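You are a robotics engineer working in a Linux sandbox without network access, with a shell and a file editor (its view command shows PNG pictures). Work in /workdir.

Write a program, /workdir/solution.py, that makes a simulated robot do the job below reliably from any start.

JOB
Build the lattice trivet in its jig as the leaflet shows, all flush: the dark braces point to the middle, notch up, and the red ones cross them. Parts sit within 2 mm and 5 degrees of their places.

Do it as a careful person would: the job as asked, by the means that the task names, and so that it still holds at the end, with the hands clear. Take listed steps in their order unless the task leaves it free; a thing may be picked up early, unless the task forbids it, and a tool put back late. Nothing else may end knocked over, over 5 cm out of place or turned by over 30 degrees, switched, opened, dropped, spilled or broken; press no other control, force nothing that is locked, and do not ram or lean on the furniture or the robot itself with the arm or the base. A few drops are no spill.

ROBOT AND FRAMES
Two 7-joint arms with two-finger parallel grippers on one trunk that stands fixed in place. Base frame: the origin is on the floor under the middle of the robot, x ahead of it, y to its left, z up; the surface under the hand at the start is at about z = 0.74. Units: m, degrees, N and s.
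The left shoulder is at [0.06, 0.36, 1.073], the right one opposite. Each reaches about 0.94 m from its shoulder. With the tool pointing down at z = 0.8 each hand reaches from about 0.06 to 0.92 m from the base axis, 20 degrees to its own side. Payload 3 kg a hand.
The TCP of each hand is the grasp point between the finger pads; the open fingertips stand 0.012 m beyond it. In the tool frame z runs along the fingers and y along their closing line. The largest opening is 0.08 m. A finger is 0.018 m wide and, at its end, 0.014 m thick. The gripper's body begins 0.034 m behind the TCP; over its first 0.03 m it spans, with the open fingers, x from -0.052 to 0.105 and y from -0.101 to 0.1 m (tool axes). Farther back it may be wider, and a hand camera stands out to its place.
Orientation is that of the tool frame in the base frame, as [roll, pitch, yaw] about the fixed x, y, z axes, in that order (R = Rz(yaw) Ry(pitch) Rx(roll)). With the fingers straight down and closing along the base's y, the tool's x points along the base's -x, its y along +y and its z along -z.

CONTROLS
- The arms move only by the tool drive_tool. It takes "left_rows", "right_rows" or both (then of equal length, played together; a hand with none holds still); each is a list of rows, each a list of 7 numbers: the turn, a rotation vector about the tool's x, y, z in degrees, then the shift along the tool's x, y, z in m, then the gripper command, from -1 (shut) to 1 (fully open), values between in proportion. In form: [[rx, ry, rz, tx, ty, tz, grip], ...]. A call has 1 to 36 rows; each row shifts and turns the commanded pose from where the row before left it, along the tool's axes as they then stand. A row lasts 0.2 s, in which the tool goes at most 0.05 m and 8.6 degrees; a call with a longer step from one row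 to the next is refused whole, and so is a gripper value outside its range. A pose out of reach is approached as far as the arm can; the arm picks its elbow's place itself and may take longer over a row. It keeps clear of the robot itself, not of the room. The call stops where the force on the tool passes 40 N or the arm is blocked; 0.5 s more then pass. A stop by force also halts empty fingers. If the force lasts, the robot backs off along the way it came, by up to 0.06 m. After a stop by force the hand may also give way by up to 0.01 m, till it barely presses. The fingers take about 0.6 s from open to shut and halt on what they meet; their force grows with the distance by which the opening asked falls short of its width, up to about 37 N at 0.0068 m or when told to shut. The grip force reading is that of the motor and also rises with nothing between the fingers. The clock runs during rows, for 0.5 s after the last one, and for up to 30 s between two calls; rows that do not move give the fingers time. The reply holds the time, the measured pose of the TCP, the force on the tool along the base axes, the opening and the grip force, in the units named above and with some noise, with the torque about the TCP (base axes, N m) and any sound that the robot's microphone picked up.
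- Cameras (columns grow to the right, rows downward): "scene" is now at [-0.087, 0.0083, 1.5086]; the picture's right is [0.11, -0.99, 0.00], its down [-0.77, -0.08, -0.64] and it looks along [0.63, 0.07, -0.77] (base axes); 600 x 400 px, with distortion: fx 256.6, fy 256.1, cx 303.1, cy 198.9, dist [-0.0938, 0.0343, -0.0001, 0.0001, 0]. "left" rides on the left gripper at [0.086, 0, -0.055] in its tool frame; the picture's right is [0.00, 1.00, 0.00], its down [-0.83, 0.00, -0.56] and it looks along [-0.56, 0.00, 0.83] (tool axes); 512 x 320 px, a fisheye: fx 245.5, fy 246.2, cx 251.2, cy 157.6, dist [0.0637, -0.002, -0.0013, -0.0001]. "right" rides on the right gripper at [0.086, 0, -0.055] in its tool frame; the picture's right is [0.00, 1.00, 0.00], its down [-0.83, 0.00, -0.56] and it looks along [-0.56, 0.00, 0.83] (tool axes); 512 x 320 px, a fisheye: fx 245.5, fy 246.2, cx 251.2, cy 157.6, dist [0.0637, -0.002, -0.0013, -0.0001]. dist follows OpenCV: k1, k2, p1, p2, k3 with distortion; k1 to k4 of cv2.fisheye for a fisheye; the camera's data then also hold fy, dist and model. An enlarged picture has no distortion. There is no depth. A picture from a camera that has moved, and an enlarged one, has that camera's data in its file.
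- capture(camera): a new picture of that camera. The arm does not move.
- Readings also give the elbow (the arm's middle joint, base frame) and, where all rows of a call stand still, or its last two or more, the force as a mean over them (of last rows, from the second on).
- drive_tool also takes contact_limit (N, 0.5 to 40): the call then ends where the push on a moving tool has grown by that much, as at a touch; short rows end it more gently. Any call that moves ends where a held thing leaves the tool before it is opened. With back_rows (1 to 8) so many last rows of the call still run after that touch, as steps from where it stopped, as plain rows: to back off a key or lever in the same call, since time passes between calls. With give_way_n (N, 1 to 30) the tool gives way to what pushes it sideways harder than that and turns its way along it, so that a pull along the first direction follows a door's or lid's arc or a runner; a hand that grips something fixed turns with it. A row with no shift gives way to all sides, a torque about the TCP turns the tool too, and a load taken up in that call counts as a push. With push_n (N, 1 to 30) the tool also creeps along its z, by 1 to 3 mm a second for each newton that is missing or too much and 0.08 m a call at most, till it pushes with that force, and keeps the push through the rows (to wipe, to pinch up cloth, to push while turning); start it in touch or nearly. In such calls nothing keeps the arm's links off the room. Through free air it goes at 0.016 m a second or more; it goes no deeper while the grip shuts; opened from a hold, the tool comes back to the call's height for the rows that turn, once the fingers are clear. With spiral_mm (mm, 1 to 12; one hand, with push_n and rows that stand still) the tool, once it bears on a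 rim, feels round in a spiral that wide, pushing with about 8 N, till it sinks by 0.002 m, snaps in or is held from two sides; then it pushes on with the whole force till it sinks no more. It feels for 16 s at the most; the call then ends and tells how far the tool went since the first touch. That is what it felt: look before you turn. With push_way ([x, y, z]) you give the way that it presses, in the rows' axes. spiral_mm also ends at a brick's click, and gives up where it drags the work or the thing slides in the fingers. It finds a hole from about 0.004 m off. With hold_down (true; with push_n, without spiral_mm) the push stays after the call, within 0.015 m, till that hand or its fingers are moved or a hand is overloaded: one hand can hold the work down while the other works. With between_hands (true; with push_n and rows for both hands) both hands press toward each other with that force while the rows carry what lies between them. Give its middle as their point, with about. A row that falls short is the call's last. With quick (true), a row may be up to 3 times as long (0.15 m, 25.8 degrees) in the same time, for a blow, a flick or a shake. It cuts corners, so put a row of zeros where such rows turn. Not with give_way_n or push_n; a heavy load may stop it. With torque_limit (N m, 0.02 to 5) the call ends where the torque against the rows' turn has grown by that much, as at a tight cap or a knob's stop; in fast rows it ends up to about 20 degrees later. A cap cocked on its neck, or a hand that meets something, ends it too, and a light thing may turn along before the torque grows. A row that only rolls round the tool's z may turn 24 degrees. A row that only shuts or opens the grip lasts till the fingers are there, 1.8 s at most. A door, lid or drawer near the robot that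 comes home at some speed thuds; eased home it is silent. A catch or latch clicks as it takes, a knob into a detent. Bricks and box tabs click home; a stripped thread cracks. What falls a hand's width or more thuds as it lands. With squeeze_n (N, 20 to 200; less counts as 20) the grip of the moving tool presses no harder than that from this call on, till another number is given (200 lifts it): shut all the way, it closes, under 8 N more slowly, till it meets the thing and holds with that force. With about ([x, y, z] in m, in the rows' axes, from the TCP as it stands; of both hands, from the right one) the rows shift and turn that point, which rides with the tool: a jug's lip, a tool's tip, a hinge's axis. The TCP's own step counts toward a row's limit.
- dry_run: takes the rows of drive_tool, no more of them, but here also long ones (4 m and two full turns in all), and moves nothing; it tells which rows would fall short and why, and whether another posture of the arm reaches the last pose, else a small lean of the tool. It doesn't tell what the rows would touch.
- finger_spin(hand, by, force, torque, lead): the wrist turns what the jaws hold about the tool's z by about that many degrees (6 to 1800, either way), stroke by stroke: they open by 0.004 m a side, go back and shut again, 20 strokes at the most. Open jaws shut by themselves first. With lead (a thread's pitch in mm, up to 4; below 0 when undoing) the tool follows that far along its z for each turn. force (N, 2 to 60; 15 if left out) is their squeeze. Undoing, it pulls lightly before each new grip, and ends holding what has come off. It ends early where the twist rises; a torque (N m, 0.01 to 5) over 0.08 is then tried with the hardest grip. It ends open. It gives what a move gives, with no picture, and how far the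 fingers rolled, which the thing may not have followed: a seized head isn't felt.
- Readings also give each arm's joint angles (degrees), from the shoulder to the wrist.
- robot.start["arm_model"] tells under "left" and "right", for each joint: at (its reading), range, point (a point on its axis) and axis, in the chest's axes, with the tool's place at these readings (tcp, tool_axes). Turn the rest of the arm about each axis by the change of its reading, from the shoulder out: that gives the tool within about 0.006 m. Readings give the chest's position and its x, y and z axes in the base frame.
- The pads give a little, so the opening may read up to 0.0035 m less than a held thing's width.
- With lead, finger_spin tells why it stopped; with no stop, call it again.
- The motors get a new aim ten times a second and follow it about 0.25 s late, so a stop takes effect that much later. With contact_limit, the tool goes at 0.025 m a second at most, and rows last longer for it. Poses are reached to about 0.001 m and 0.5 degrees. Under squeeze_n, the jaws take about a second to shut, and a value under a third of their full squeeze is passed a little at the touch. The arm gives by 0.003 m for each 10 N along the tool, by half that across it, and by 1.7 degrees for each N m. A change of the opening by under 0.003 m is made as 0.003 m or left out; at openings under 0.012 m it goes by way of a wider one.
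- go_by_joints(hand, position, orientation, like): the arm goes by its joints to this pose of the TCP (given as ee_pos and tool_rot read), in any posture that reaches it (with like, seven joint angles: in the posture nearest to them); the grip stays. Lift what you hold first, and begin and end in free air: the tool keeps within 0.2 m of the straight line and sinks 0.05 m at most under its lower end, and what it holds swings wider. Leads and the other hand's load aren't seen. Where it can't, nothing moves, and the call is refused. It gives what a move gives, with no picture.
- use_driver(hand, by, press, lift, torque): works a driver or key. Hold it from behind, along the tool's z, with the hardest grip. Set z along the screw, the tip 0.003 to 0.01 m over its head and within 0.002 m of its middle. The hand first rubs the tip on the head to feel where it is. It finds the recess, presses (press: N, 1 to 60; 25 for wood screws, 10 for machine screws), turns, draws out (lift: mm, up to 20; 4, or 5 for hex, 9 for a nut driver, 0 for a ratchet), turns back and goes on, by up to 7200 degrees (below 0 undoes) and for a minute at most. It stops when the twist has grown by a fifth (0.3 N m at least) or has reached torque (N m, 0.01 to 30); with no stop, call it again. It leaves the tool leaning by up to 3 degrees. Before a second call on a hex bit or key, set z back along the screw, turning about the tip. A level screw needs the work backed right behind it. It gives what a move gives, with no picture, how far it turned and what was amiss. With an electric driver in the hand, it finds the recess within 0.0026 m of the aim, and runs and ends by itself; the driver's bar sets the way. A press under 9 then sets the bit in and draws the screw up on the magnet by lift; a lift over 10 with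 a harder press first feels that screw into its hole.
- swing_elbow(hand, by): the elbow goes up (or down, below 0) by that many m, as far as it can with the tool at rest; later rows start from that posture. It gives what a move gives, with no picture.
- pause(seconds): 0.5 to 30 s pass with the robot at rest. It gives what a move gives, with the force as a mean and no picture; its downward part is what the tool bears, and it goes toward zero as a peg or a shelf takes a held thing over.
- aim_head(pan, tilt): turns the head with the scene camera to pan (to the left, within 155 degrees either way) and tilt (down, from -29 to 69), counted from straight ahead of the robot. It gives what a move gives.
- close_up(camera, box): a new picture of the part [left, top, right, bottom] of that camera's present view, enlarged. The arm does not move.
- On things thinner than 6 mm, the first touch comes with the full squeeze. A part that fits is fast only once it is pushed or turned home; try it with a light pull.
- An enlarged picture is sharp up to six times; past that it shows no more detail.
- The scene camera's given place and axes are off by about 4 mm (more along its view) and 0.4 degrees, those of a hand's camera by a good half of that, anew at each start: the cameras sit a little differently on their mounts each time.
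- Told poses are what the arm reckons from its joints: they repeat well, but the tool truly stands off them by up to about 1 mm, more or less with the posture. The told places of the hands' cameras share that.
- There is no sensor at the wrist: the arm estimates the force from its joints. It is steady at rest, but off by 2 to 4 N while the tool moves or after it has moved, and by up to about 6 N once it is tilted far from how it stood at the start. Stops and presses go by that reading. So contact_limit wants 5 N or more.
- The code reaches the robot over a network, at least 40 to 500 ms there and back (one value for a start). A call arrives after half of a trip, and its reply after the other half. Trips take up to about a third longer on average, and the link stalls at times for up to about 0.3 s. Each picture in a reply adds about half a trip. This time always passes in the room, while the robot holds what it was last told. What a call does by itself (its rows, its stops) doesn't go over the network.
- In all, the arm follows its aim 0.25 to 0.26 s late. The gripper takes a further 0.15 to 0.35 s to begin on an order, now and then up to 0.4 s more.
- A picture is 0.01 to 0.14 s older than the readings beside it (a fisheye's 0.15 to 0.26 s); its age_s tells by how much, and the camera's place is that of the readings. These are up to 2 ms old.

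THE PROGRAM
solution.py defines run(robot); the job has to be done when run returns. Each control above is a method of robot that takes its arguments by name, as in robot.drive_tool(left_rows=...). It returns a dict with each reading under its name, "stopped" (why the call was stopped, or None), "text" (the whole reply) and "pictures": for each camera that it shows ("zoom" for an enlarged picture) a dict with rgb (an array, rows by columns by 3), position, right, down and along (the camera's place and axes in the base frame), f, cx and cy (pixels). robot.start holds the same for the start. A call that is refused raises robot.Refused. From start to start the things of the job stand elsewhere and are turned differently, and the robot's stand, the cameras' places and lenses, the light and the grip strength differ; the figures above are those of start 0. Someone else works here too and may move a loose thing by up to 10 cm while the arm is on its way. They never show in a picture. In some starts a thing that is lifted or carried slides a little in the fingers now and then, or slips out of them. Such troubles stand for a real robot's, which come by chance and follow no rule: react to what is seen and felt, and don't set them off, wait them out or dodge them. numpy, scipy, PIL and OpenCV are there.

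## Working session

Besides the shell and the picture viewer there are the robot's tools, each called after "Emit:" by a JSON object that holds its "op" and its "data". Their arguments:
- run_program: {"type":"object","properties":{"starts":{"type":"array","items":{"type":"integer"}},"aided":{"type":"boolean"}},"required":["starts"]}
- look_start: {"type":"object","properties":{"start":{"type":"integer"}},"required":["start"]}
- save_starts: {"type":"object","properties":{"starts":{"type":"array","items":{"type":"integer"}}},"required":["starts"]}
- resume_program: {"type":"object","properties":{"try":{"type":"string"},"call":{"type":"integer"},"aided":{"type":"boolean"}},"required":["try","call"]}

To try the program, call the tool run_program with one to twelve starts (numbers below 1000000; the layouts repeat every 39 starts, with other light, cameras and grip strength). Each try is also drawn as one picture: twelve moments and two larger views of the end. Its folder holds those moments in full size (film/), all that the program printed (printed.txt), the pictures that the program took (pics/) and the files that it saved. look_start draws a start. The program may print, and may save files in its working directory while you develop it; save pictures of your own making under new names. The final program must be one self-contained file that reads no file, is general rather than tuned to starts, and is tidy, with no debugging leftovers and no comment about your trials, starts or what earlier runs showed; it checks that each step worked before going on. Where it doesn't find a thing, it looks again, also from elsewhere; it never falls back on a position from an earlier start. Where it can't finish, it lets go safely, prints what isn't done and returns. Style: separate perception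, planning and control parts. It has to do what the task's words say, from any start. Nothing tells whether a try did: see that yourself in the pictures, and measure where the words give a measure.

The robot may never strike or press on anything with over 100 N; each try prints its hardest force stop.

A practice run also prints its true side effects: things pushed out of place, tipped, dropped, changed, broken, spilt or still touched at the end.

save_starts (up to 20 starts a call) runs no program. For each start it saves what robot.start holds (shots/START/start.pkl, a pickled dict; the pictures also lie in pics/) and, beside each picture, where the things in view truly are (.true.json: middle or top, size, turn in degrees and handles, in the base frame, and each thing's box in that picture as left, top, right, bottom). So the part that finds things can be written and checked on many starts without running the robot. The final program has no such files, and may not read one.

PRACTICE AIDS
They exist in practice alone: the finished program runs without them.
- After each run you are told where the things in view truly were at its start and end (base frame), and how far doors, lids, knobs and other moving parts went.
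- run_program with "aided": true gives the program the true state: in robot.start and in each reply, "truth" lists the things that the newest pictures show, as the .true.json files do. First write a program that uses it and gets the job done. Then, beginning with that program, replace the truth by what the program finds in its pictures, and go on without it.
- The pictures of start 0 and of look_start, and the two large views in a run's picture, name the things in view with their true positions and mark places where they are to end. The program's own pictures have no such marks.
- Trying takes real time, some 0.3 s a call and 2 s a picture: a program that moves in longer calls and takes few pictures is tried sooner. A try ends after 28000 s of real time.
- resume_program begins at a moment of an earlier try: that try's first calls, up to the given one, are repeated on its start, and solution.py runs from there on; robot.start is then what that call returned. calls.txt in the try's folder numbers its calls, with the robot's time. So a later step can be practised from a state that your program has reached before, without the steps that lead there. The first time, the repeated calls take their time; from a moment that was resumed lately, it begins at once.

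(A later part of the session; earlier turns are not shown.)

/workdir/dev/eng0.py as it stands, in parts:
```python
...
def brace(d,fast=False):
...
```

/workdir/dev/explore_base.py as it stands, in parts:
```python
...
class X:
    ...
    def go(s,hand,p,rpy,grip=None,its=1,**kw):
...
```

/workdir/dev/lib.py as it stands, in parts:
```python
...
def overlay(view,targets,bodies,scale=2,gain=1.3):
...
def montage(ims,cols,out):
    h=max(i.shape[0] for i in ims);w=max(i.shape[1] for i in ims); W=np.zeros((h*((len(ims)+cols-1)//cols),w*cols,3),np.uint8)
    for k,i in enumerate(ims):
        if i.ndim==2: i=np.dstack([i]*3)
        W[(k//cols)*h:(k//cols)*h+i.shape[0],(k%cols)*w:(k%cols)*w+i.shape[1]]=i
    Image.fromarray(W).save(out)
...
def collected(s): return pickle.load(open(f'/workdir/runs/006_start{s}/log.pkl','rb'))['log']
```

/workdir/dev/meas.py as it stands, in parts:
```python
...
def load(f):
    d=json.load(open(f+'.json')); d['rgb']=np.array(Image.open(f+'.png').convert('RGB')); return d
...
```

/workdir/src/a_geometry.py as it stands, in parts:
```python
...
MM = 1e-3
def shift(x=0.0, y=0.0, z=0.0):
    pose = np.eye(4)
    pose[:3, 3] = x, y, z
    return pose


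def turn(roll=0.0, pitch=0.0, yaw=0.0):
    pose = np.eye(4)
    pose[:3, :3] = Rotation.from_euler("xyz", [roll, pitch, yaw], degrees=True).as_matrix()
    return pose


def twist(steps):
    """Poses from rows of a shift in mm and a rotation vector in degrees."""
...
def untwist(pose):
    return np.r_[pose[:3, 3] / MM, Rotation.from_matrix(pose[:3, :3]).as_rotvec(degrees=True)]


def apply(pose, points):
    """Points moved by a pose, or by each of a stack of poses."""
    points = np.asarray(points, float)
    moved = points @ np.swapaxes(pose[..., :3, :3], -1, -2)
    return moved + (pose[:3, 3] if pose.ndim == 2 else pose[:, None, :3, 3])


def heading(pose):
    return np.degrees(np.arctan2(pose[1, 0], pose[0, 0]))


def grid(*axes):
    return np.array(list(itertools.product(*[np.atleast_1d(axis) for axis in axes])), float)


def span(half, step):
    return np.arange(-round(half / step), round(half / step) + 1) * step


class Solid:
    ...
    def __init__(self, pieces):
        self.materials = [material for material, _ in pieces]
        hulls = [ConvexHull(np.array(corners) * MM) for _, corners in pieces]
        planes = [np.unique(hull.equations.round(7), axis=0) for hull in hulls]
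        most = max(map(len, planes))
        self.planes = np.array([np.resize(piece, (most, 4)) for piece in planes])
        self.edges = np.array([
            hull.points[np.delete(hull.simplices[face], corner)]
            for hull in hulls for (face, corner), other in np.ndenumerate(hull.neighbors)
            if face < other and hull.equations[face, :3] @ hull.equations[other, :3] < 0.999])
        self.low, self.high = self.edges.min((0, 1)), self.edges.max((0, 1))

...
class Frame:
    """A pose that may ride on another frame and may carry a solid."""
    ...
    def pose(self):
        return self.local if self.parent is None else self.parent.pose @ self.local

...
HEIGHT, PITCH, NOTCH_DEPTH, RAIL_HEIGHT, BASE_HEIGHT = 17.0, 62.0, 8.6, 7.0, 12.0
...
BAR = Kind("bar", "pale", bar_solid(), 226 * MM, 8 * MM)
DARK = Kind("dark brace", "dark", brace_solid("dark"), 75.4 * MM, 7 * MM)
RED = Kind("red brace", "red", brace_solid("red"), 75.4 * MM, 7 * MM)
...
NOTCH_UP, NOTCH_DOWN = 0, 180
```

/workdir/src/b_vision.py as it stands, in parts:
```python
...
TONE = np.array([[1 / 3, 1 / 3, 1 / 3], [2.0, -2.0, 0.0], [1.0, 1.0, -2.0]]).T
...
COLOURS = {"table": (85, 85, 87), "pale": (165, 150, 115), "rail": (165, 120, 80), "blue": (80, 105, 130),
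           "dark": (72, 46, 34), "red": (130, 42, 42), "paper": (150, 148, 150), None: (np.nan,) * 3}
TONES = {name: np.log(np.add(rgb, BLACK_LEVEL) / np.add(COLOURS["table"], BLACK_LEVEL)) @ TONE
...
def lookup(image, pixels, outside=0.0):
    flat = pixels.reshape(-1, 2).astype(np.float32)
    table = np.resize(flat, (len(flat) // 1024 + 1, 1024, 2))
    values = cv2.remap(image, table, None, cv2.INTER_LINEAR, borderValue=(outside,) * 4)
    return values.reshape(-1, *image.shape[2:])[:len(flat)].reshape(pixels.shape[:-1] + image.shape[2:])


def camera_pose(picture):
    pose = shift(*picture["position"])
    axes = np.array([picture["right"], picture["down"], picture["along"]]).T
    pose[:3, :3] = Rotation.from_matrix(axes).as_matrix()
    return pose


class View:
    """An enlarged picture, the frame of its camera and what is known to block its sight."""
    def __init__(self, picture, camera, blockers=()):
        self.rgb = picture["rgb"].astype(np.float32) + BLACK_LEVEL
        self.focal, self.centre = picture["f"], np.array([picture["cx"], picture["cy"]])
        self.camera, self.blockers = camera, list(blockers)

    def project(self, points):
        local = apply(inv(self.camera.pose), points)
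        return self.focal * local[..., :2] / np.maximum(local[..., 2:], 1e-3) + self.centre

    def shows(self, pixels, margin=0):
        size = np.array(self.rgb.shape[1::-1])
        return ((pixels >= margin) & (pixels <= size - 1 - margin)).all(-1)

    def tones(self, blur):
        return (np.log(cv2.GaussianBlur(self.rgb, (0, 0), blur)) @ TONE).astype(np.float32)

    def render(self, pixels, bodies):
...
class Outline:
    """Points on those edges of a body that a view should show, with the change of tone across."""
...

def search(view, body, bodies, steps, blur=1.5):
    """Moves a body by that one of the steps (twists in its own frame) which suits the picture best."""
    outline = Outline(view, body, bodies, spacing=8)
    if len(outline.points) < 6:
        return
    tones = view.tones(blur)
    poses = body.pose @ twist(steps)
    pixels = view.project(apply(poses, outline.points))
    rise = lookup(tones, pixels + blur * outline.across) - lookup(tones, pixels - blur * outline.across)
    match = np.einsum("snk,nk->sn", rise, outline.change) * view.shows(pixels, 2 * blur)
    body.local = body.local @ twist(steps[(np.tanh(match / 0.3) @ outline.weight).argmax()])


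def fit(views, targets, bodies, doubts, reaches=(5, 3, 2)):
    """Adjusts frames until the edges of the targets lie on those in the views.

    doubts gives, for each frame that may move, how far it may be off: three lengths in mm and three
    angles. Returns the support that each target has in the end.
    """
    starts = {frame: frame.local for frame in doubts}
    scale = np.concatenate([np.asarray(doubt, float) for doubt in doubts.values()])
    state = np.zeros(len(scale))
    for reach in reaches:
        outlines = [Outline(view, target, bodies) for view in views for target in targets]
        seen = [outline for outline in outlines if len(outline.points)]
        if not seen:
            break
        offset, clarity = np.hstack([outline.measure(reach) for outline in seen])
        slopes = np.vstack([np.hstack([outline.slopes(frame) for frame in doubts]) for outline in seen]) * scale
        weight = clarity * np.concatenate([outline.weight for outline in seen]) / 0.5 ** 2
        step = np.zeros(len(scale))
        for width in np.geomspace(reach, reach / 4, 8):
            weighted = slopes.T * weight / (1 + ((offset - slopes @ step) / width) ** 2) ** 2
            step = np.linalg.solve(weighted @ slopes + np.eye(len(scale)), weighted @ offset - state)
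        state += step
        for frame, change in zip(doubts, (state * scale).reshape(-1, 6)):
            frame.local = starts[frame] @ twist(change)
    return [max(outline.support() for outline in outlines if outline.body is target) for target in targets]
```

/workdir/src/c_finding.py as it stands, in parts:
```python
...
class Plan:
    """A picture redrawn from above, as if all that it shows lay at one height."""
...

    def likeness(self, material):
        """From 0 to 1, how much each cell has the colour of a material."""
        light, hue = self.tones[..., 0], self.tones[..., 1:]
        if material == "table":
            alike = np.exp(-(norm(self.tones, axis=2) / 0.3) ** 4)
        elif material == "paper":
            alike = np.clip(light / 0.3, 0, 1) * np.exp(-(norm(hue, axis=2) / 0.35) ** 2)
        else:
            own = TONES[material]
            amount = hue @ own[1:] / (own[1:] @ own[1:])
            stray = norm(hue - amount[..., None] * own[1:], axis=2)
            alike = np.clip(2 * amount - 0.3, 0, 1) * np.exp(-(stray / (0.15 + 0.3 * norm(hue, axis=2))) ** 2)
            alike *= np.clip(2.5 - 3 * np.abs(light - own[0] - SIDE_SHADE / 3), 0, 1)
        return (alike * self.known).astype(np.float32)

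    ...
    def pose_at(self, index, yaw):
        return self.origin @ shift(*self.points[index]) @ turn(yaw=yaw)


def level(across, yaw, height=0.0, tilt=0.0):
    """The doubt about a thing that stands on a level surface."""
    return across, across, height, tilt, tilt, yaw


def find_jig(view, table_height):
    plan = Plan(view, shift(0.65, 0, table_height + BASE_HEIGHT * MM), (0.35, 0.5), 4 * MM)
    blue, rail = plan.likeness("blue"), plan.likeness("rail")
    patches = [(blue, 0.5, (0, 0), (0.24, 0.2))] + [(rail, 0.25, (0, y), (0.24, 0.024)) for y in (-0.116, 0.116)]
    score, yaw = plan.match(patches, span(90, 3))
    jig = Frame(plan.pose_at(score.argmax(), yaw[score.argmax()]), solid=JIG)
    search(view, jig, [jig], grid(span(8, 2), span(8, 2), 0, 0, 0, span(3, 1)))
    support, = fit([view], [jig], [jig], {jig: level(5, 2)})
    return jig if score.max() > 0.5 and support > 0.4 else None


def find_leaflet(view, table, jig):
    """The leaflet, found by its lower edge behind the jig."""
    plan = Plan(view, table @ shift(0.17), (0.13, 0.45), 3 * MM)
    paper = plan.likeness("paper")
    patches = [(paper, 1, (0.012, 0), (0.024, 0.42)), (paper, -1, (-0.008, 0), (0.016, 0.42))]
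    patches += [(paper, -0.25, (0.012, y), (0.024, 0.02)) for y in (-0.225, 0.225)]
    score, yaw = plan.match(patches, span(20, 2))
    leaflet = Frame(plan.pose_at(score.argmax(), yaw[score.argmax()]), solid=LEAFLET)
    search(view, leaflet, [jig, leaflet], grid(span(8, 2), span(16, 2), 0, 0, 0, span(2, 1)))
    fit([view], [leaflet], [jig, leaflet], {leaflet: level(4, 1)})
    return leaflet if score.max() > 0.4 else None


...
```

View /tmp/a.png

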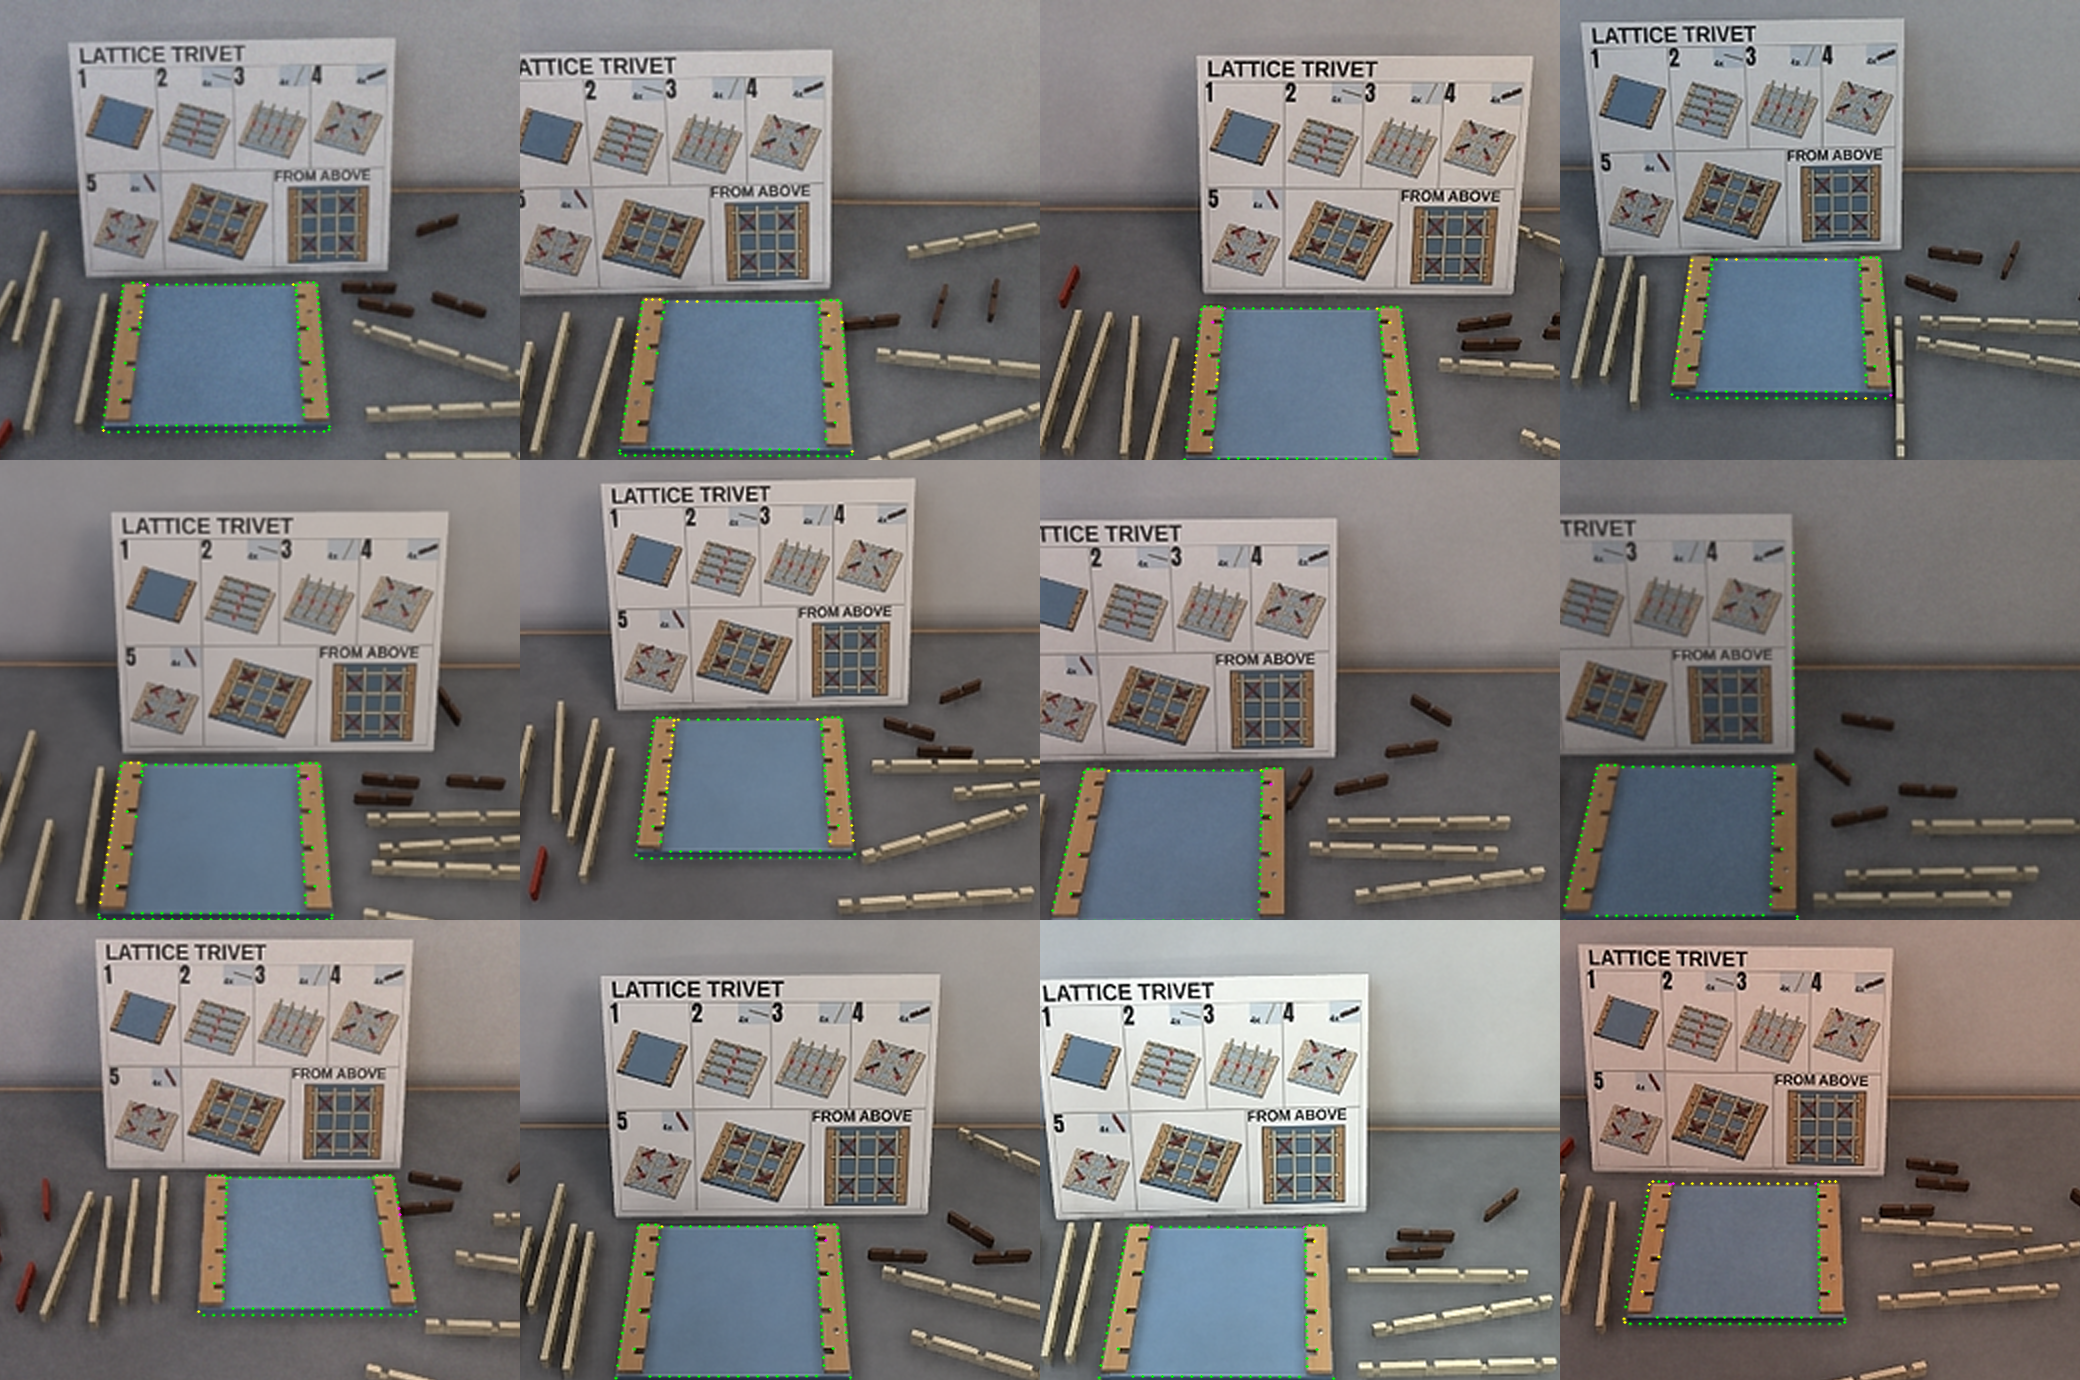

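```bash
cd /workdir && sed -i 's/"paper": (150, 148, 150)/"paper": (195, 193, 195)/' src/b_vision.py && cat >> src/c_finding.py <<'E'


class Part(Frame):
    """A bar or a brace."""

    def __init__(self, kind, local, parent=None):
        super().__init__(local, parent, kind.solid)
        self.kind = kind

    @property
    def stance(self):
        """How far it is rolled about its length: NOTCH_UP, NOTCH_DOWN or, on a side, 90 or 270."""
        return round(np.degrees(np.arctan2(self.pose[2, 1], self.pose[2, 2])) / 90) % 4 * 90


def resting(kind, stance):
    """The pose of a part above the spot that it rests on."""
    return shift(z=(kind.width if stance % 180 else HEIGHT * MM) / 2) @ turn(roll=stance)


def settle(view, kind, spot, stance, others, slack):
    """A part of that stance fitted within slack mm of a spot on the table, and its support."""
    foot = Frame(spot)
    part = Part(kind, resting(kind, stance), foot)
    bodies = others + [part]
    swing = np.degrees(slack * MM / kind.length)
    search(view, part, bodies, foot, grid(span(slack, slack / 6), span(slack, slack / 8), 0, 0, 0, span(swing, swing / 4)))
    support, = fit([view], [part], bodies, {foot: level(2, 2, height=0.4)}, reaches=(3, 2))
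    return Part(kind, part.pose), support


def streaks(plan, kind):
    """Spots, the best first, where a streak of a part's colour and length lies."""
    alike = plan.likeness(kind.colour)
    length = kind.length
    patches = [(alike, 1, (0, 0), (length, 0.008))]
    patches += [(alike, -0.2, (0, side * 0.017), (length, 0.006)) for side in (1, -1)]
    patches += [(alike, -0.1, (side * (length / 2 + 0.014), 0), (0.012, 0.008)) for side in (1, -1)]
    score, yaw = plan.match(patches, np.arange(-90, 90, 0.45 / length))
    while score.max() > 0.3:
        best = score.argmax()
        yield plan.pose_at(best, yaw[best])
        near = apply(turn(yaw=-yaw[best]), plan.points - plan.points[best])
        score[(np.abs(near[:, 0]) < 0.85 * length) & (np.abs(near[:, 1]) < 0.014)] = 0


def find_parts(view, kinds, middle, half_size, known):
    """The parts that lie on the table round its point middle, apart from the known bodies."""
    plan = Plan(view, middle @ shift(z=12 * MM), half_size, 2 * MM)
    plan.hide(view, known)
    found = []
    for kind in kinds:
        for spot in itertools.islice(streaks(plan, kind), 10):
            tries = [settle(view, kind, spot @ shift(z=-12 * MM), stance, known, 10) for stance in (0, 180, 90, 270)]
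            part, support = max(tries, key=lambda pair: pair[1])
            part.tries = [pair[1] for pair in tries]
            found.append((part, support))
    return found
E
python3 - <<'E'
p='/workdir/src/b_vision.py'; s=open(p).read()
a=s.index('def search('); b=s.index('def fit(')
s=s[:a]+'''def search(view, body, bodies, frame, steps, blur=1.5):
    """Moves the frame that a body rides on by that one of the steps which suits the picture best."""
    outline = Outline(view, body, bodies, spacing=8)
    if len(outline.points) < 6:
        return
    tones = view.tones(blur)
    pixels = view.project(apply(frame.pose @ twist(steps) @ inv(frame.pose) @ body.pose, outline.points))
    rise = lookup(tones, pixels + blur * outline.across) - lookup(tones, pixels - blur * outline.across)
    match = np.einsum("snk,nk->sn", rise, outline.change) * view.shows(pixels, 2 * blur)
    frame.local = frame.local @ twist(steps[(np.tanh(match / 0.3) @ outline.weight).argmax()])


'''+s[b:]
s=s.replace('''        self.camera, self.blockers = camera, list(blockers)
''','''        self.camera, self.blockers = camera, list(blockers)
        self._tones = {}
''').replace('''        return (np.log(cv2.GaussianBlur(self.rgb, (0, 0), blur)) @ TONE).astype(np.float32)
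''','''        if blur not in self._tones:
            self._tones[blur] = (np.log(cv2.GaussianBlur(self.rgb, (0, 0), blur)) @ TONE).astype(np.float32)
        return self._tones[blur]
''')
open(p,'w').write(s)
p='/workdir/src/c_finding.py'; s=open(p).read()
s=s.replace("search(view, jig, [jig], grid","search(view, jig, [jig], jig, grid").replace("search(view, leaflet, [jig, leaflet], grid","search(view, leaflet, [jig, leaflet], leaflet, grid")
s=s.replace('''    def likeness(self, material):''','''    def hide(self, view, bodies):
        """Leaves out the cells that show one of these bodies."""
        cover = np.zeros(view.rgb.shape[:2], np.uint8)
        for body in bodies + view.blockers:
            for corners in body.solid.corners:
                outline = cv2.convexHull(view.project(apply(body.pose, corners)).round().astype(np.int32))
                cv2.fillConvexPoly(cover, outline, 1)
        cover = cv2.dilate(cover, np.ones((3, 3)))
        self.known &= lookup(cover, self.pixels).reshape(self.shape) == 0

    def likeness(self, material):''')
open(p,'w').write(s)
p='/workdir/src/a_geometry.py'; s=open(p).read()
s=s.replace('''        hulls = [ConvexHull(np.array(corners) * MM) for _, corners in pieces]
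''','''        self.corners = [np.array(corners) * MM for _, corners in pieces]
        hulls = [ConvexHull(corners) for corners in self.corners]
''')
open(p,'w').write(s)
E
cat > /tmp/t3.py <<'E'
import sys; sys.path.insert(0,'/workdir/dev')
from lib import *
ims=[]
for s in map(int,sys.argv[1:]):
    L=collected(s); cam=Frame(camera_pose(L[1]['pic'])); v=View(L[1]['pic'],cam); vm=View(L[3]['pic'],cam)
    jig=find_jig(v,.74); fit([vm],[jig],[jig],{jig:level(3,1,5)})
    table=jig.pose@shift(z=-.012)
    lf=find_leaflet(v,table,jig); print(s,untwist(inv(table)@lf.pose)[[0,1,5]],jig.pose[2,3])
    for k,y in((2,-.33),(4,.37)):
        v=View(L[k]['pic'],cam); t=time.time()
        F=find_parts(v,[BAR,DARK,RED],shift(.66,y,table[2,3]),(.36,.28),[jig,lf])
        for p,su in F: print('  ',p.kind.name,(p.pose[:2,3]*1e3).round(),round(heading(p.pose)),p.stance,np.round(p.tries,2))
        print('  t',time.time()-t)
        P=[p for p,su in F]
        ims.append(overlay(v,P+[lf],P+[jig,lf],scale=1.5))
montage(ims,2,'/tmp/a.png')
E
python3 /tmp/t3.py 1 6 11
```

```text
1 [161.806 -20.551   1.638] 0.7494218834422519
   bar [ 501. -267.] -90 0 [0.83 0.63 0.41 0.62]
   bar [ 574. -251.] -87 0 [0.85 0.7  0.47 0.69]
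   bar [ 672. -237.] 65 0 [0.86 0.6  0.72 0.42]
   bar [1033. -332.] -90 180 [0.93 0.96 0.53 0.51]
   bar [ 444. -128.] -87 180 [0.47 0.48 0.21 0.26]
   bar [ 438. -565.] 0 180 [0.57 0.68 0.34 0.38]
   bar [ 888. -562.] 0 180 [0.67 0.71 0.44 0.45]
   bar [ 711. -563.] 0 0 [0.67 0.64 0.41 0.4 ]
   bar [ 888. -562.] 0 180 [0.66 0.71 0.44 0.43]
   bar [ 438. -564.] 0 180 [0.59 0.69 0.36 0.38]
   dark brace [ 935. -277.] -63 0 [0.86 0.78 0.52 0.63]
   dark brace [ 761. -279.] 62 0 [0.94 0.83 0.88 0.7 ]
   dark brace [ 796. -162.] -92 0 [0.94 0.8  0.66 0.81]
   dark brace [ 756. -181.] 75 0 [0.9  0.8  0.77 0.69]
   dark brace [ 781. -157.] 34 90 [0.25 0.23 0.32 0.26]
   dark brace [ 791. -171.] -34 90 [0.41 0.3  0.44 0.33]
   dark brace [ 777. -199.] 17 270 [0.26 0.24 0.31 0.37]
   dark brace [ 361. -565.] -1 180 [0.47 0.56 0.43 0.46]
   dark brace [ 762. -223.] -69 180 [0.26 0.26 0.24 0.23]
   dark brace [ 979. -562.] 0 180 [0.71 0.74 0.45 0.55]
  t 2.8497707843780518
   bar [652. 257.] 0 180 [0.69 0.76 0.47 0.55]
   bar [689. 338.] -8 180 [0.69 0.81 0.45 0.48]
   bar [662. 197.] -1 180 [0.78 0.88 0.48 0.53]
   bar [798. 297.] 0 180 [0.73 0.83 0.53 0.53]
   bar [430. 625.] 0 0 [0.45 0.35 0.28 0.3 ]
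   bar [1029.  378.] -90 0 [0.7  0.64 0.48 0.53]
   bar [892. 626.] 0 0 [0.52 0.37 0.27 0.4 ]
   bar [645. 625.] 0 0 [0.45 0.29 0.26 0.3 ]
   bar [1028.  564.] -89 0 [0.5  0.42 0.35 0.39]
   bar [687. 323.] -16 180 [0.23 0.29 0.18 0.19]
   dark brace [786. 446.] -18 180 [0.8  0.94 0.46 0.4 ]
   dark brace [582. 422.] -9 180 [0.77 0.9  0.34 0.32]
   dark brace [773. 393.] -6 180 [0.84 0.94 0.42 0.32]
   dark brace [520. 290.] -15 180 [0.8  0.94 0.39 0.43]
   dark brace [801. 418.] 72 90 [0.26 0.2  0.3  0.28]
   red brace [772. 393.] -6 180 [0.84 0.94 0.27 0.44]
   red brace [520. 290.] -15 180 [0.79 0.95 0.41 0.42]
   red brace [582. 422.] -9 180 [0.77 0.91 0.35 0.22]
   red brace [786. 446.] -18 180 [0.8  0.94 0.5  0.36]
   red brace [730. 390.] 16 180 [0.24 0.26 0.24 0.2 ]
   red brace [593. 415.] -28 180 [0.17 0.25 0.18 0.21]
   red brace [802. 418.] 72 90 [0.27 0.23 0.29 0.27]
   red brace [535. 285.] -32 180 [0.27 0.27 0.2  0.23]
   red brace [552. 422.] 17 270 [0.17 0.11 0.14 0.23]
  t 2.892796754837036
6 [163.432 -75.002   0.729] 0.7545255853784515
   bar [ 655. -260.] -89 0 [0.89 0.62 0.45 0.76]
   bar [ 611. -269.] -85 0 [0.91 0.65 0.49 0.79]
   bar [ 570. -258.] 87 0 [0.9  0.64 0.76 0.46]
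   bar [ 479. -239.] 77 0 [0.9  0.66 0.73 0.5 ]
   bar [ 985. -401.] 90 180 [0.27 0.4  0.29 0.39]
   bar [ 851. -563.] 0 180 [0.68 0.69 0.5  0.46]
   bar [ 440. -562.] 0 180 [0.62 0.66 0.35 0.32]
   bar [ 661. -562.] 0 180 [0.64 0.66 0.39 0.33]
   bar [ 667. -562.] 0 0 [0.66 0.65 0.38 0.33]
   bar [ 851. -563.] 0 180 [0.65 0.7  0.5  0.46]
   dark brace [ 721. -295.] 84 0 [0.94 0.78 0.78 0.6 ]
   dark brace [ 691. -172.] 87 0 [0.95 0.78 0.81 0.61]
   dark brace [ 724. -184.] 83 0 [0.95 0.79 0.83 0.67]
   dark brace [ 880. -284.] 15 0 [0.91 0.82 0.39 0.44]
   dark brace [ 714. -181.] 45 180 [0.29 0.34 0.26 0.29]
   dark brace [ 926. -563.] 1 180 [0.65 0.66 0.46 0.51]
   dark brace [ 714. -201.] -38 270 [0.24 0.27 0.26 0.28]
   dark brace [ 721. -154.] -22 270 [0.28 0.24 0.43 0.46]
   dark brace [ 366. -565.] 0 270 [0.49 0.49 0.45 0.55]
   dark brace [ 487. -562.] 2 180 [0.45 0.54 0.41 0.45]
  t 2.766345500946045
   bar [619. 341.] -6 180 [0.67 0.79 0.45 0.49]
   bar [702. 299.] -2 180 [0.65 0.72 0.5  0.55]
   bar [532. 248.] -1 180 [0.69 0.82 0.53 0.56]
   bar [628. 192.] 1 180 [0.8  0.92 0.44 0.48]
   bar [438. 626.] 0 0 [0.43 0.35 0.28 0.29]
   bar [970. 525.] 90 0 [0.41 0.32 0.4  0.34]
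   bar [969. 317.] 90 0 [0.39 0.34 0.36 0.36]
   bar [858. 626.] 0 0 [0.49 0.34 0.26 0.37]
   bar [655. 626.] 0 0 [0.46 0.29 0.26 0.29]
   bar [700. 323.] -16 0 [0.21 0.18 0.19 0.19]
   dark brace [689. 384.] -5 180 [0.74 0.95 0.53 0.45]
   dark brace [484. 380.] 5 180 [0.76 0.97 0.55 0.44]
   dark brace [649. 459.] 12 180 [0.81 0.96 0.62 0.45]
   dark brace [829. 392.] 1 180 [0.86 0.95 0.62 0.61]
   dark brace [968. 231.] 89 180 [0.4  0.51 0.38 0.29]
   dark brace [989. 604.] -90 270 [0.29 0.24 0.32 0.36]
   dark brace [986. 341.] 92 180 [0.34 0.37 0.36 0.28]
   red brace [649. 459.] 12 180 [0.8  0.96 0.62 0.56]
   red brace [484. 380.] 5 180 [0.76 0.97 0.55 0.43]
   red brace [829. 392.] 1 180 [0.85 0.96 0.63 0.6 ]
   red brace [689. 384.] -5 180 [0.74 0.95 0.58 0.27]
  t 2.7453041076660156
11 [159.137  82.83    1.66 ] 0.7536683810151508
   bar [ 642. -238.] -90 0 [0.85 0.62 0.49 0.78]
   bar [ 563. -154.] -89 0 [0.91 0.66 0.5  0.77]
   bar [ 526. -117.] -89 0 [0.8  0.58 0.47 0.76]
   bar [ 961. -165.] 90 0 [0.36 0.35 0.31 0.3 ]
   bar [ 961. -488.] -90 0 [0.45 0.3  0.39 0.24]
   bar [ 367. -146.] 85 0 [0.55 0.39 0.43 0.25]
   bar [ 563. -536.] 1 180 [0.29 0.32 0.2  0.2 ]
   bar [ 428. -455.] 1 0 [0.54 0.49 0.42 0.44]
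   bar [ 850. -451.] 0 180 [0.52 0.54 0.48 0.51]
   bar [ 569. -550.] 0 270 [0.18 0.21 0.2  0.25]
   dark brace [ 706. -151.] 85 0 [0.89 0.76 0.85 0.63]
   dark brace [845. -80.] 77 0 [0.91 0.8  0.82 0.71]
   dark brace [660. -62.] -73 0 [0.87 0.75 0.5  0.6 ]
   dark brace [ 571. -536.] 1 180 [0.49 0.53 0.38 0.39]
   dark brace [ 571. -607.] 1 180 [0.47 0.49 0.24 0.24]
   dark brace [ 364. -562.] -91 180 [0.45 0.46 0.32 0.34]
   dark brace [ 925. -451.] 1 180 [0.55 0.61 0.33 0.31]
   dark brace [ 497. -543.] 7 270 [0.35 0.33 0.3  0.36]
   dark brace [ 362. -457.] 1 270 [0.33 0.46 0.41 0.52]
   dark brace [ 514. -605.] 9 180 [0.32 0.44 0.33 0.28]
  t 3.11110258102417
   bar [645. 450.] -5 180 [0.68 0.8  0.45 0.44]
   bar [602. 404.] -3 180 [0.71 0.85 0.4  0.49]
   bar [630. 330.] 5 180 [0.67 0.71 0.53 0.53]
   bar [634. 362.] 1 180 [0.64 0.82 0.47 0.49]
   bar [633. 347.] -8 180 [0.26 0.33 0.23 0.24]
   bar [963. 599.] 90 0 [0.47 0.38 0.29 0.36]
   bar [637. 373.] -18 180 [0.21 0.23 0.14 0.18]
   bar [606. 377.] 12 180 [0.17 0.22 0.2  0.16]
   bar [657. 426.] 12 90 [0.2  0.26 0.28 0.19]
   bar [602. 429.] 12 90 [0.18 0.21 0.28 0.17]
   dark brace [726. 495.] -5 180 [0.78 0.93 0.39 0.34]
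   dark brace [464. 494.] -23 180 [0.78 0.94 0.54 0.45]
   dark brace [597. 519.] 18 180 [0.84 0.96 0.56 0.5 ]
   dark brace [785. 539.] 26 180 [0.84 0.97 0.48 0.49]
   dark brace [739. 513.] 32 0 [0.55 0.5  0.28 0.25]
   dark brace [754. 517.] 51 0 [0.27 0.21 0.22 0.27]
   dark brace [964. 542.] 91 180 [0.44 0.55 0.42 0.34]
   dark brace [500. 488.] 11 90 [0.14 0.11 0.22 0.22]
   red brace [597. 519.] 19 180 [0.85 0.96 0.59 0.49]
   red brace [785. 539.] 26 180 [0.83 0.97 0.57 0.48]
   red brace [726. 495.] -5 180 [0.78 0.93 0.46 0.21]
   red brace [464. 494.] -24 180 [0.77 0.94 0.54 0.45]
   red brace [753. 515.] 51 0 [0.25 0.25 0.21 0.25]
   red brace [697. 493.] 24 270 [0.2  0.16 0.21 0.22]
   red brace [482. 478.] -46 180 [0.2  0.23 0.22 0.19]
  t 2.854681968688965
```

View /tmp/a.png

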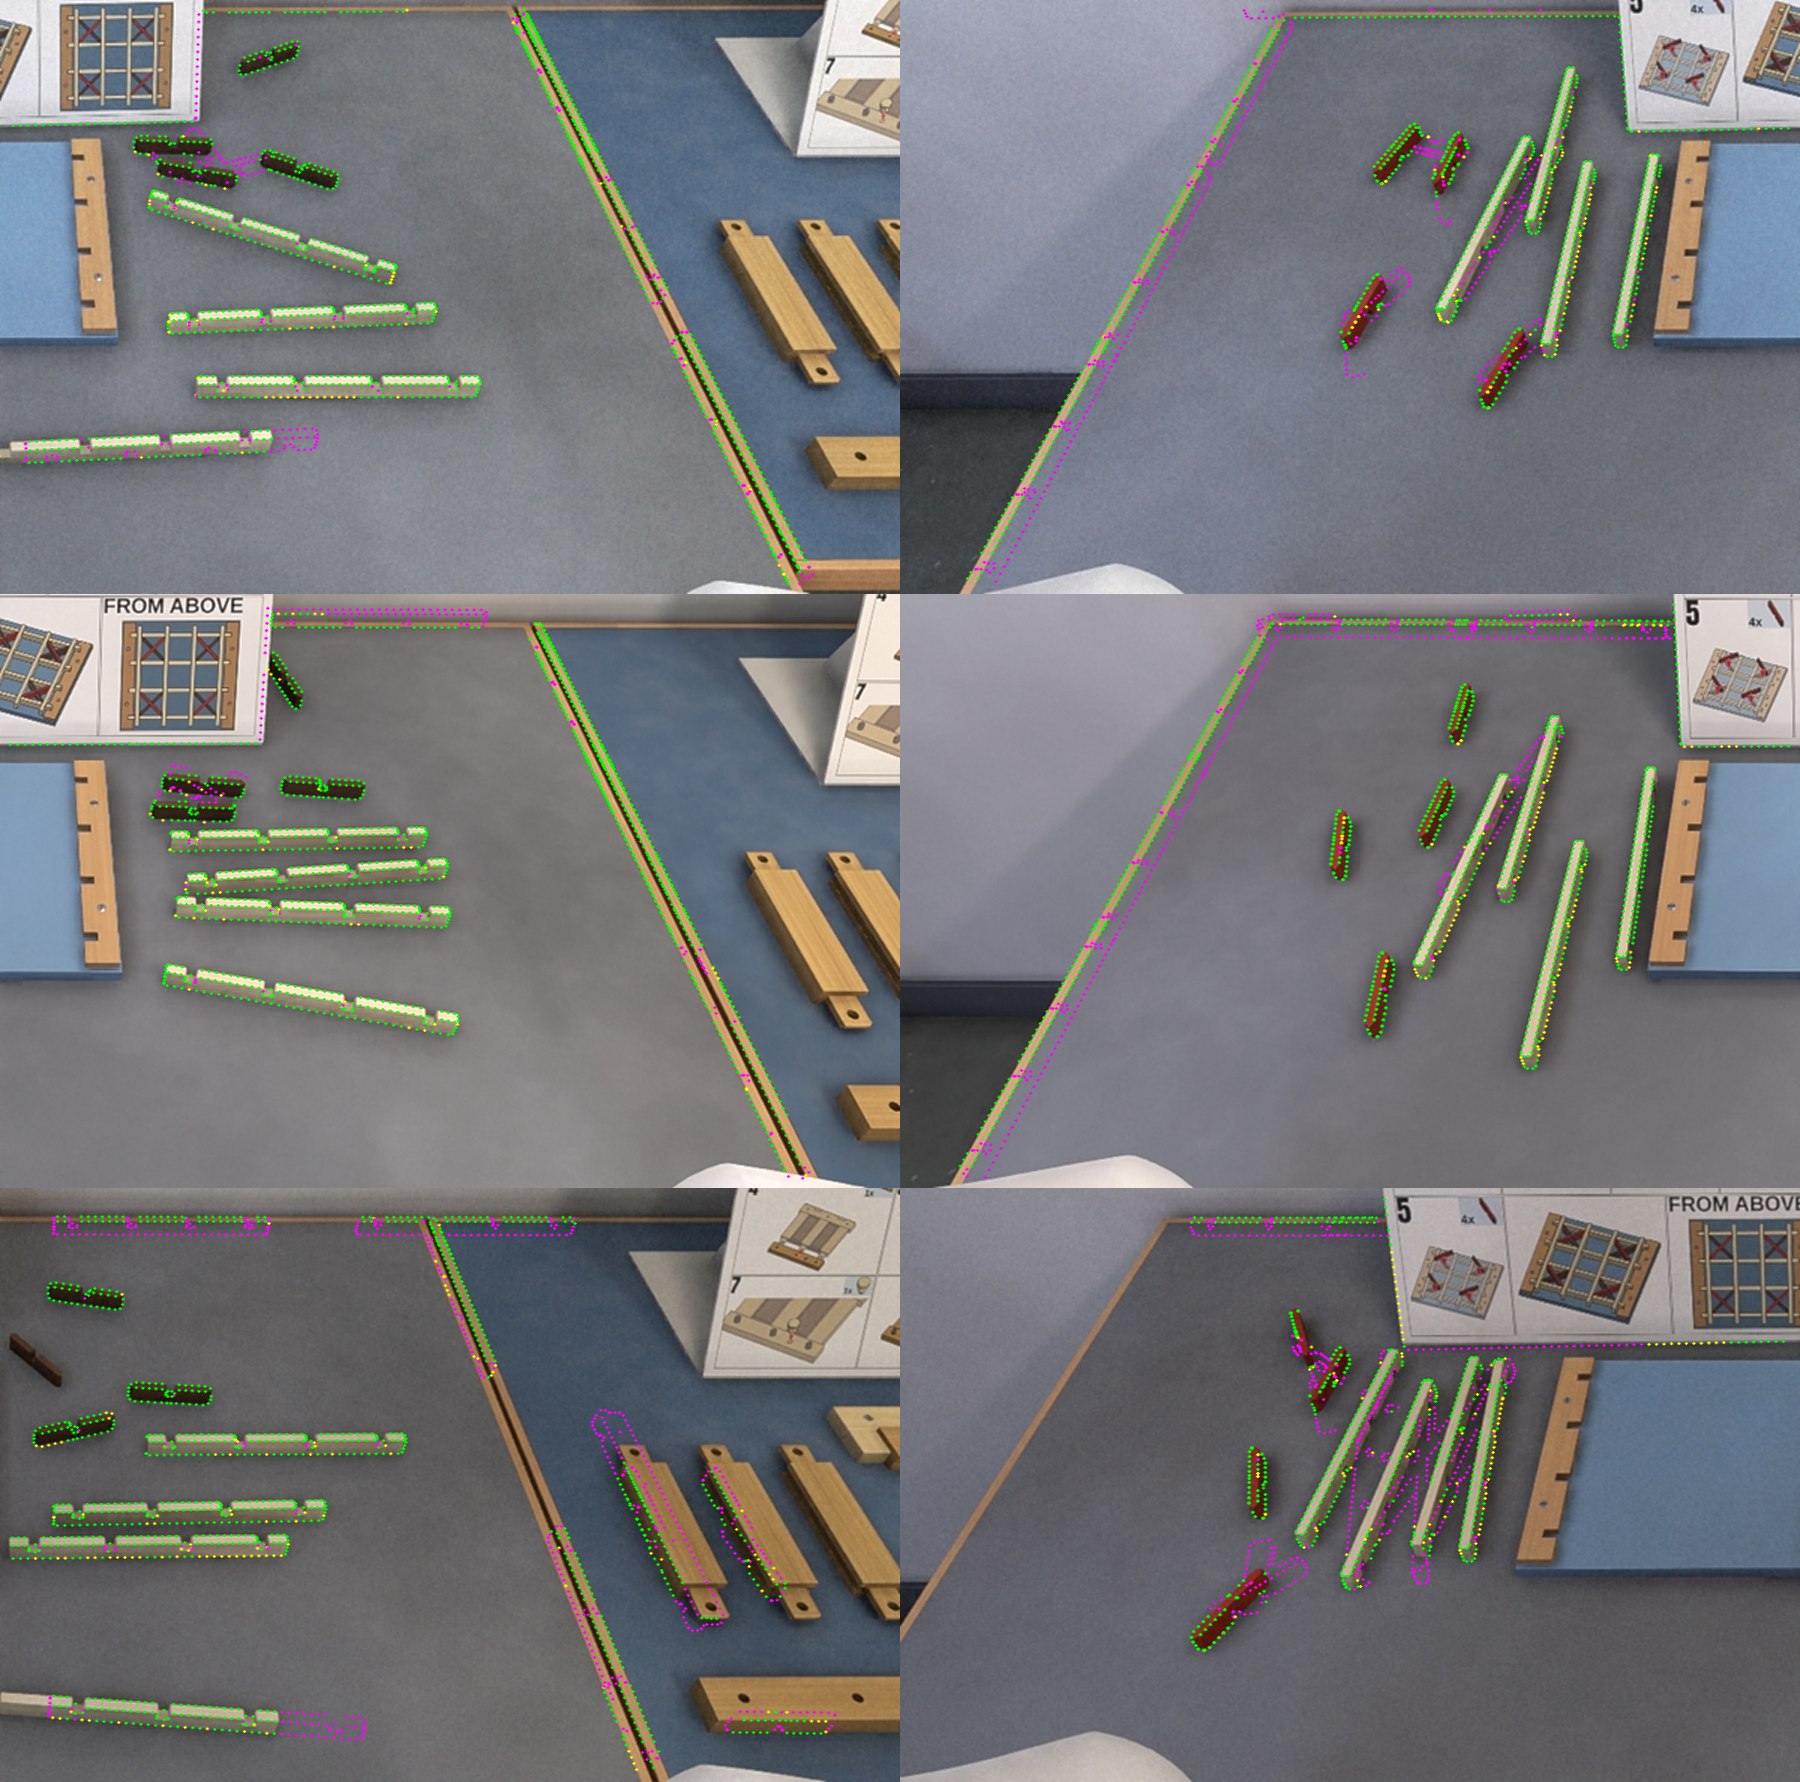

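```bash
cd /workdir && cat dev/explore_base.py > solution.py && cat >> solution.py <<'E'
def run(robot):
    x=X(robot)
    x.go('left',[.28,.66,1.0],[180,0,210])
    robot.aim_head(pan=0,tilt=12)
    log=[]
    def shot():
        z=robot.close_up(camera='scene',box=[170,110,430,290])['pictures']['zoom']
        log.append(dict(pic=z,state={k:v for k,v in x.r.items() if k!='pictures'}))
        pickle.dump(log,open('log.pkl','wb'))
    x.go('right',[.55,-.05,1.30],[180,0,180]); shot()
    x.go('right',[.55,-.05,1.30],[180,0,270],grip=-.5); shot()
    x.go('right',[.55,-.05,1.30],[180,0,355],grip=-.5); shot()
    x.go('right',[.55,-.05,1.30],[180,0,270],grip=-.5)
    x.go('right',[.55,-.05,1.30],[180,0,180],grip=-.5)
    x.go('right',[.45,-.05,1.30],[180,-50,180],grip=-.5); shot()
    x.go('right',[.45,-.05,1.30],[180,0,180],grip=1)
    x.go('right',[.70,-.42,.90],[180,0,240],grip=1)
    x.go('right',[.78,-.38,.88],[180,15,270],grip=1)
    robot.capture(camera='right')
E
```

```text
(no output)
```

Emit:
{"op": "run_program", "data": {"starts": [1]}}

```text
start 1: the program ran to its end; ended at 37 s after 16 calls; force stops 0; side effects: none; picture: runs/007_start1/film.png
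truly, at the start (base frame, m): lattice bar middle [0.443, -0.095, 0.748], turned 93.0 degrees; lattice bar middle [0.664, 0.193, 0.749], turned -1.0 degrees; dark brace middle [0.756, -0.185, 0.748], turned -106.0 degrees; red brace middle [0.585, 0.419, 0.748], turned -10.0 degrees; lattice bar middle [0.501, -0.27, 0.748], turned -90.0 degrees; lattice bar middle [0.654, 0.253, 0.749], turned 0.0 degrees; dark brace middle [0.761, -0.283, 0.748], turned 62.0 degrees; red brace middle [0.523, 0.287, 0.748], turned -16.0 degrees; lattice bar middle [0.672, -0.241, 0.748], turned -115.0 degrees; lattice bar middle [0.801, 0.293, 0.749], turned -1.0 degrees; dark brace middle [0.796, -0.167, 0.748], turned -93.0 degrees; red brace middle [0.79, 0.442, 0.748], turned -19.0 degrees; lattice bar middle [0.574, -0.254, 0.748], turned 93.0 degrees; lattice bar middle [0.692, 0.334, 0.749], turned -8.0 degrees; dark brace middle [0.935, -0.282, 0.748], turned 116.0 degrees; red brace middle [0.776, 0.389, 0.748], turned -7.0 degrees
truly, at the end (base frame, m): lattice bar middle [0.443, -0.095, 0.748], turned 93.0 degrees; lattice bar middle [0.664, 0.193, 0.749], turned -1.0 degrees; dark brace middle [0.756, -0.185, 0.748], turned -106.0 degrees; red brace middle [0.585, 0.419, 0.748], turned -10.0 degrees; lattice bar middle [0.501, -0.27, 0.748], turned -90.0 degrees; lattice bar middle [0.654, 0.253, 0.749], turned 0.0 degrees; dark brace middle [0.761, -0.283, 0.748], turned 62.0 degrees; red brace middle [0.523, 0.287, 0.748], turned -16.0 degrees; lattice bar middle [0.672, -0.241, 0.748], turned -115.0 degrees; lattice bar middle [0.801, 0.293, 0.749], turned -1.0 degrees; dark brace middle [0.796, -0.167, 0.748], turned -93.0 degrees; red brace middle [0.79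, 0.442, 0.748], turned -19.0 degrees; lattice bar middle [0.574, -0.254, 0.748], turned 93.0 degrees; lattice bar middle [0.692, 0.334, 0.749], turned -8.0 degrees; dark brace middle [0.935, -0.282, 0.748], turned 116.0 degrees; red brace middle [0.776, 0.389, 0.748], turned -7.0 degrees
left [0.28 0.66 1.  ] [0.2794, 0.6597, 1.0] [179.9, -0.3, -149.8] [-1.3, -2.0, -1.6] 0.0801 None 3.4 head pan, tilt: [-2.7, 47.4]
right [ 0.55 -0.05  1.3 ] [0.5505, -0.0503, 1.3003] [-180.0, 0.0, -179.9] [-0.9, -1.8, -0.7] 0.0801 None 7.8 head pan, tilt: [-0.1, 12.0]
right [ 0.55 -0.05  1.3 ] [0.5504, -0.0502, 1.3004] [179.8, -0.1, -90.0] [0.1, 0.0, -1.8] 0.0199 None 12.0 head pan, tilt: [-0.1, 12.0]
right [ 0.55 -0.05  1.3 ] [0.5505, -0.05, 1.3006] [-179.7, -0.2, -4.9] [0.0, -1.2, -0.5] 0.0199 None 16.2 head pan, tilt: [-0.1, 12.0]
right [ 0.55 -0.05  1.3 ] [0.5507, -0.0503, 1.3003] [179.9, -0.1, -90.4] [0.1, -1.4, -1.1] 0.0199 None 20.3 head pan, tilt: [-0.1, 12.0]
right [ 0.55 -0.05  1.3 ] [0.5497, -0.0502, 1.3003] [-179.9, 0.1, -179.7] [0.0, -1.3, -1.1] 0.0199 None 24.2 head pan, tilt: [-0.1, 12.0]
right [ 0.45 -0.05  1.3 ] [0.45, -0.0496, 1.3006] [179.7, -49.8, -179.6] [0.9, -0.3, 3.2] 0.0199 None 27.1 head pan, tilt: [-0.1, 12.0]
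right [ 0.45 -0.05  1.3 ] [0.4492, -0.05, 1.2997] [-179.9, -0.3, 179.8] [-0.3, -0.3, -1.2] 0.0795 None 30.3 head pan, tilt: [-0.1, 12.0]
right [ 0.7  -0.42  0.9 ] [0.7008, -0.4209, 0.9005] [-179.9, -0.2, -120.3] [-1.0, -0.7, -0.8] 0.0795 None 34.6 head pan, tilt: [-0.1, 12.0]
right [ 0.78 -0.38  0.88] [0.7799, -0.3795, 0.8798] [-179.9, 15.4, -89.8] [0.5, -1.0, -0.5] 0.0795 None 36.9 head pan, tilt: [-0.1, 12.0]
```

```bash
cd /workdir && cat > /tmp/t4.py <<'E'
import sys; sys.path.insert(0,'/workdir/dev')
from lib import *
L=pickle.load(open('/workdir/runs/007_start1/log.pkl','rb')); ims=[]
for l in L:
    v=View(l['pic'],Frame(camera_pose(l['pic']))); st=l['state']; T=shift(*st['right_ee_pos'])@turn(*st['right_tool_rot'])
    im=cv2.resize(l['pic']['rgb'],None,fx=1.6,fy=1.6,interpolation=cv2.INTER_CUBIC)
    def line(a,b,c):
        p=(v.project(apply(T,np.array([a,b])*MM))+.5)*1.6; cv2.line(im,tuple(map(int,p[0])),tuple(map(int,p[1])),c,1,cv2.LINE_AA)
    for z in(-34,-64,-100):
        line((-52,0,z),(105,0,z),(255,0,0)); line((0,-100,z),(0,100,z),(0,160,0))
    for x in(-52,-30,0,30,60,105): line((x,0,12),(x,0,-100),(255,0,0))
    for y in(-100,100): line((0,y,12),(0,y,-100),(0,160,0))
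    ims.append(im)
montage(ims,2,'/tmp/a.png')
E
python3 /tmp/t4.py; ls runs/007_start1/pics
```

```text
000_left.json
000_left.png
000_right.json
000_right.png
000_scene.json
000_scene.png
005_zoom.json
005_zoom.png
007_zoom.json
007_zoom.png
010_zoom.json
010_zoom.png
015_zoom.json
015_zoom.png
021_right.json
021_right.png
```

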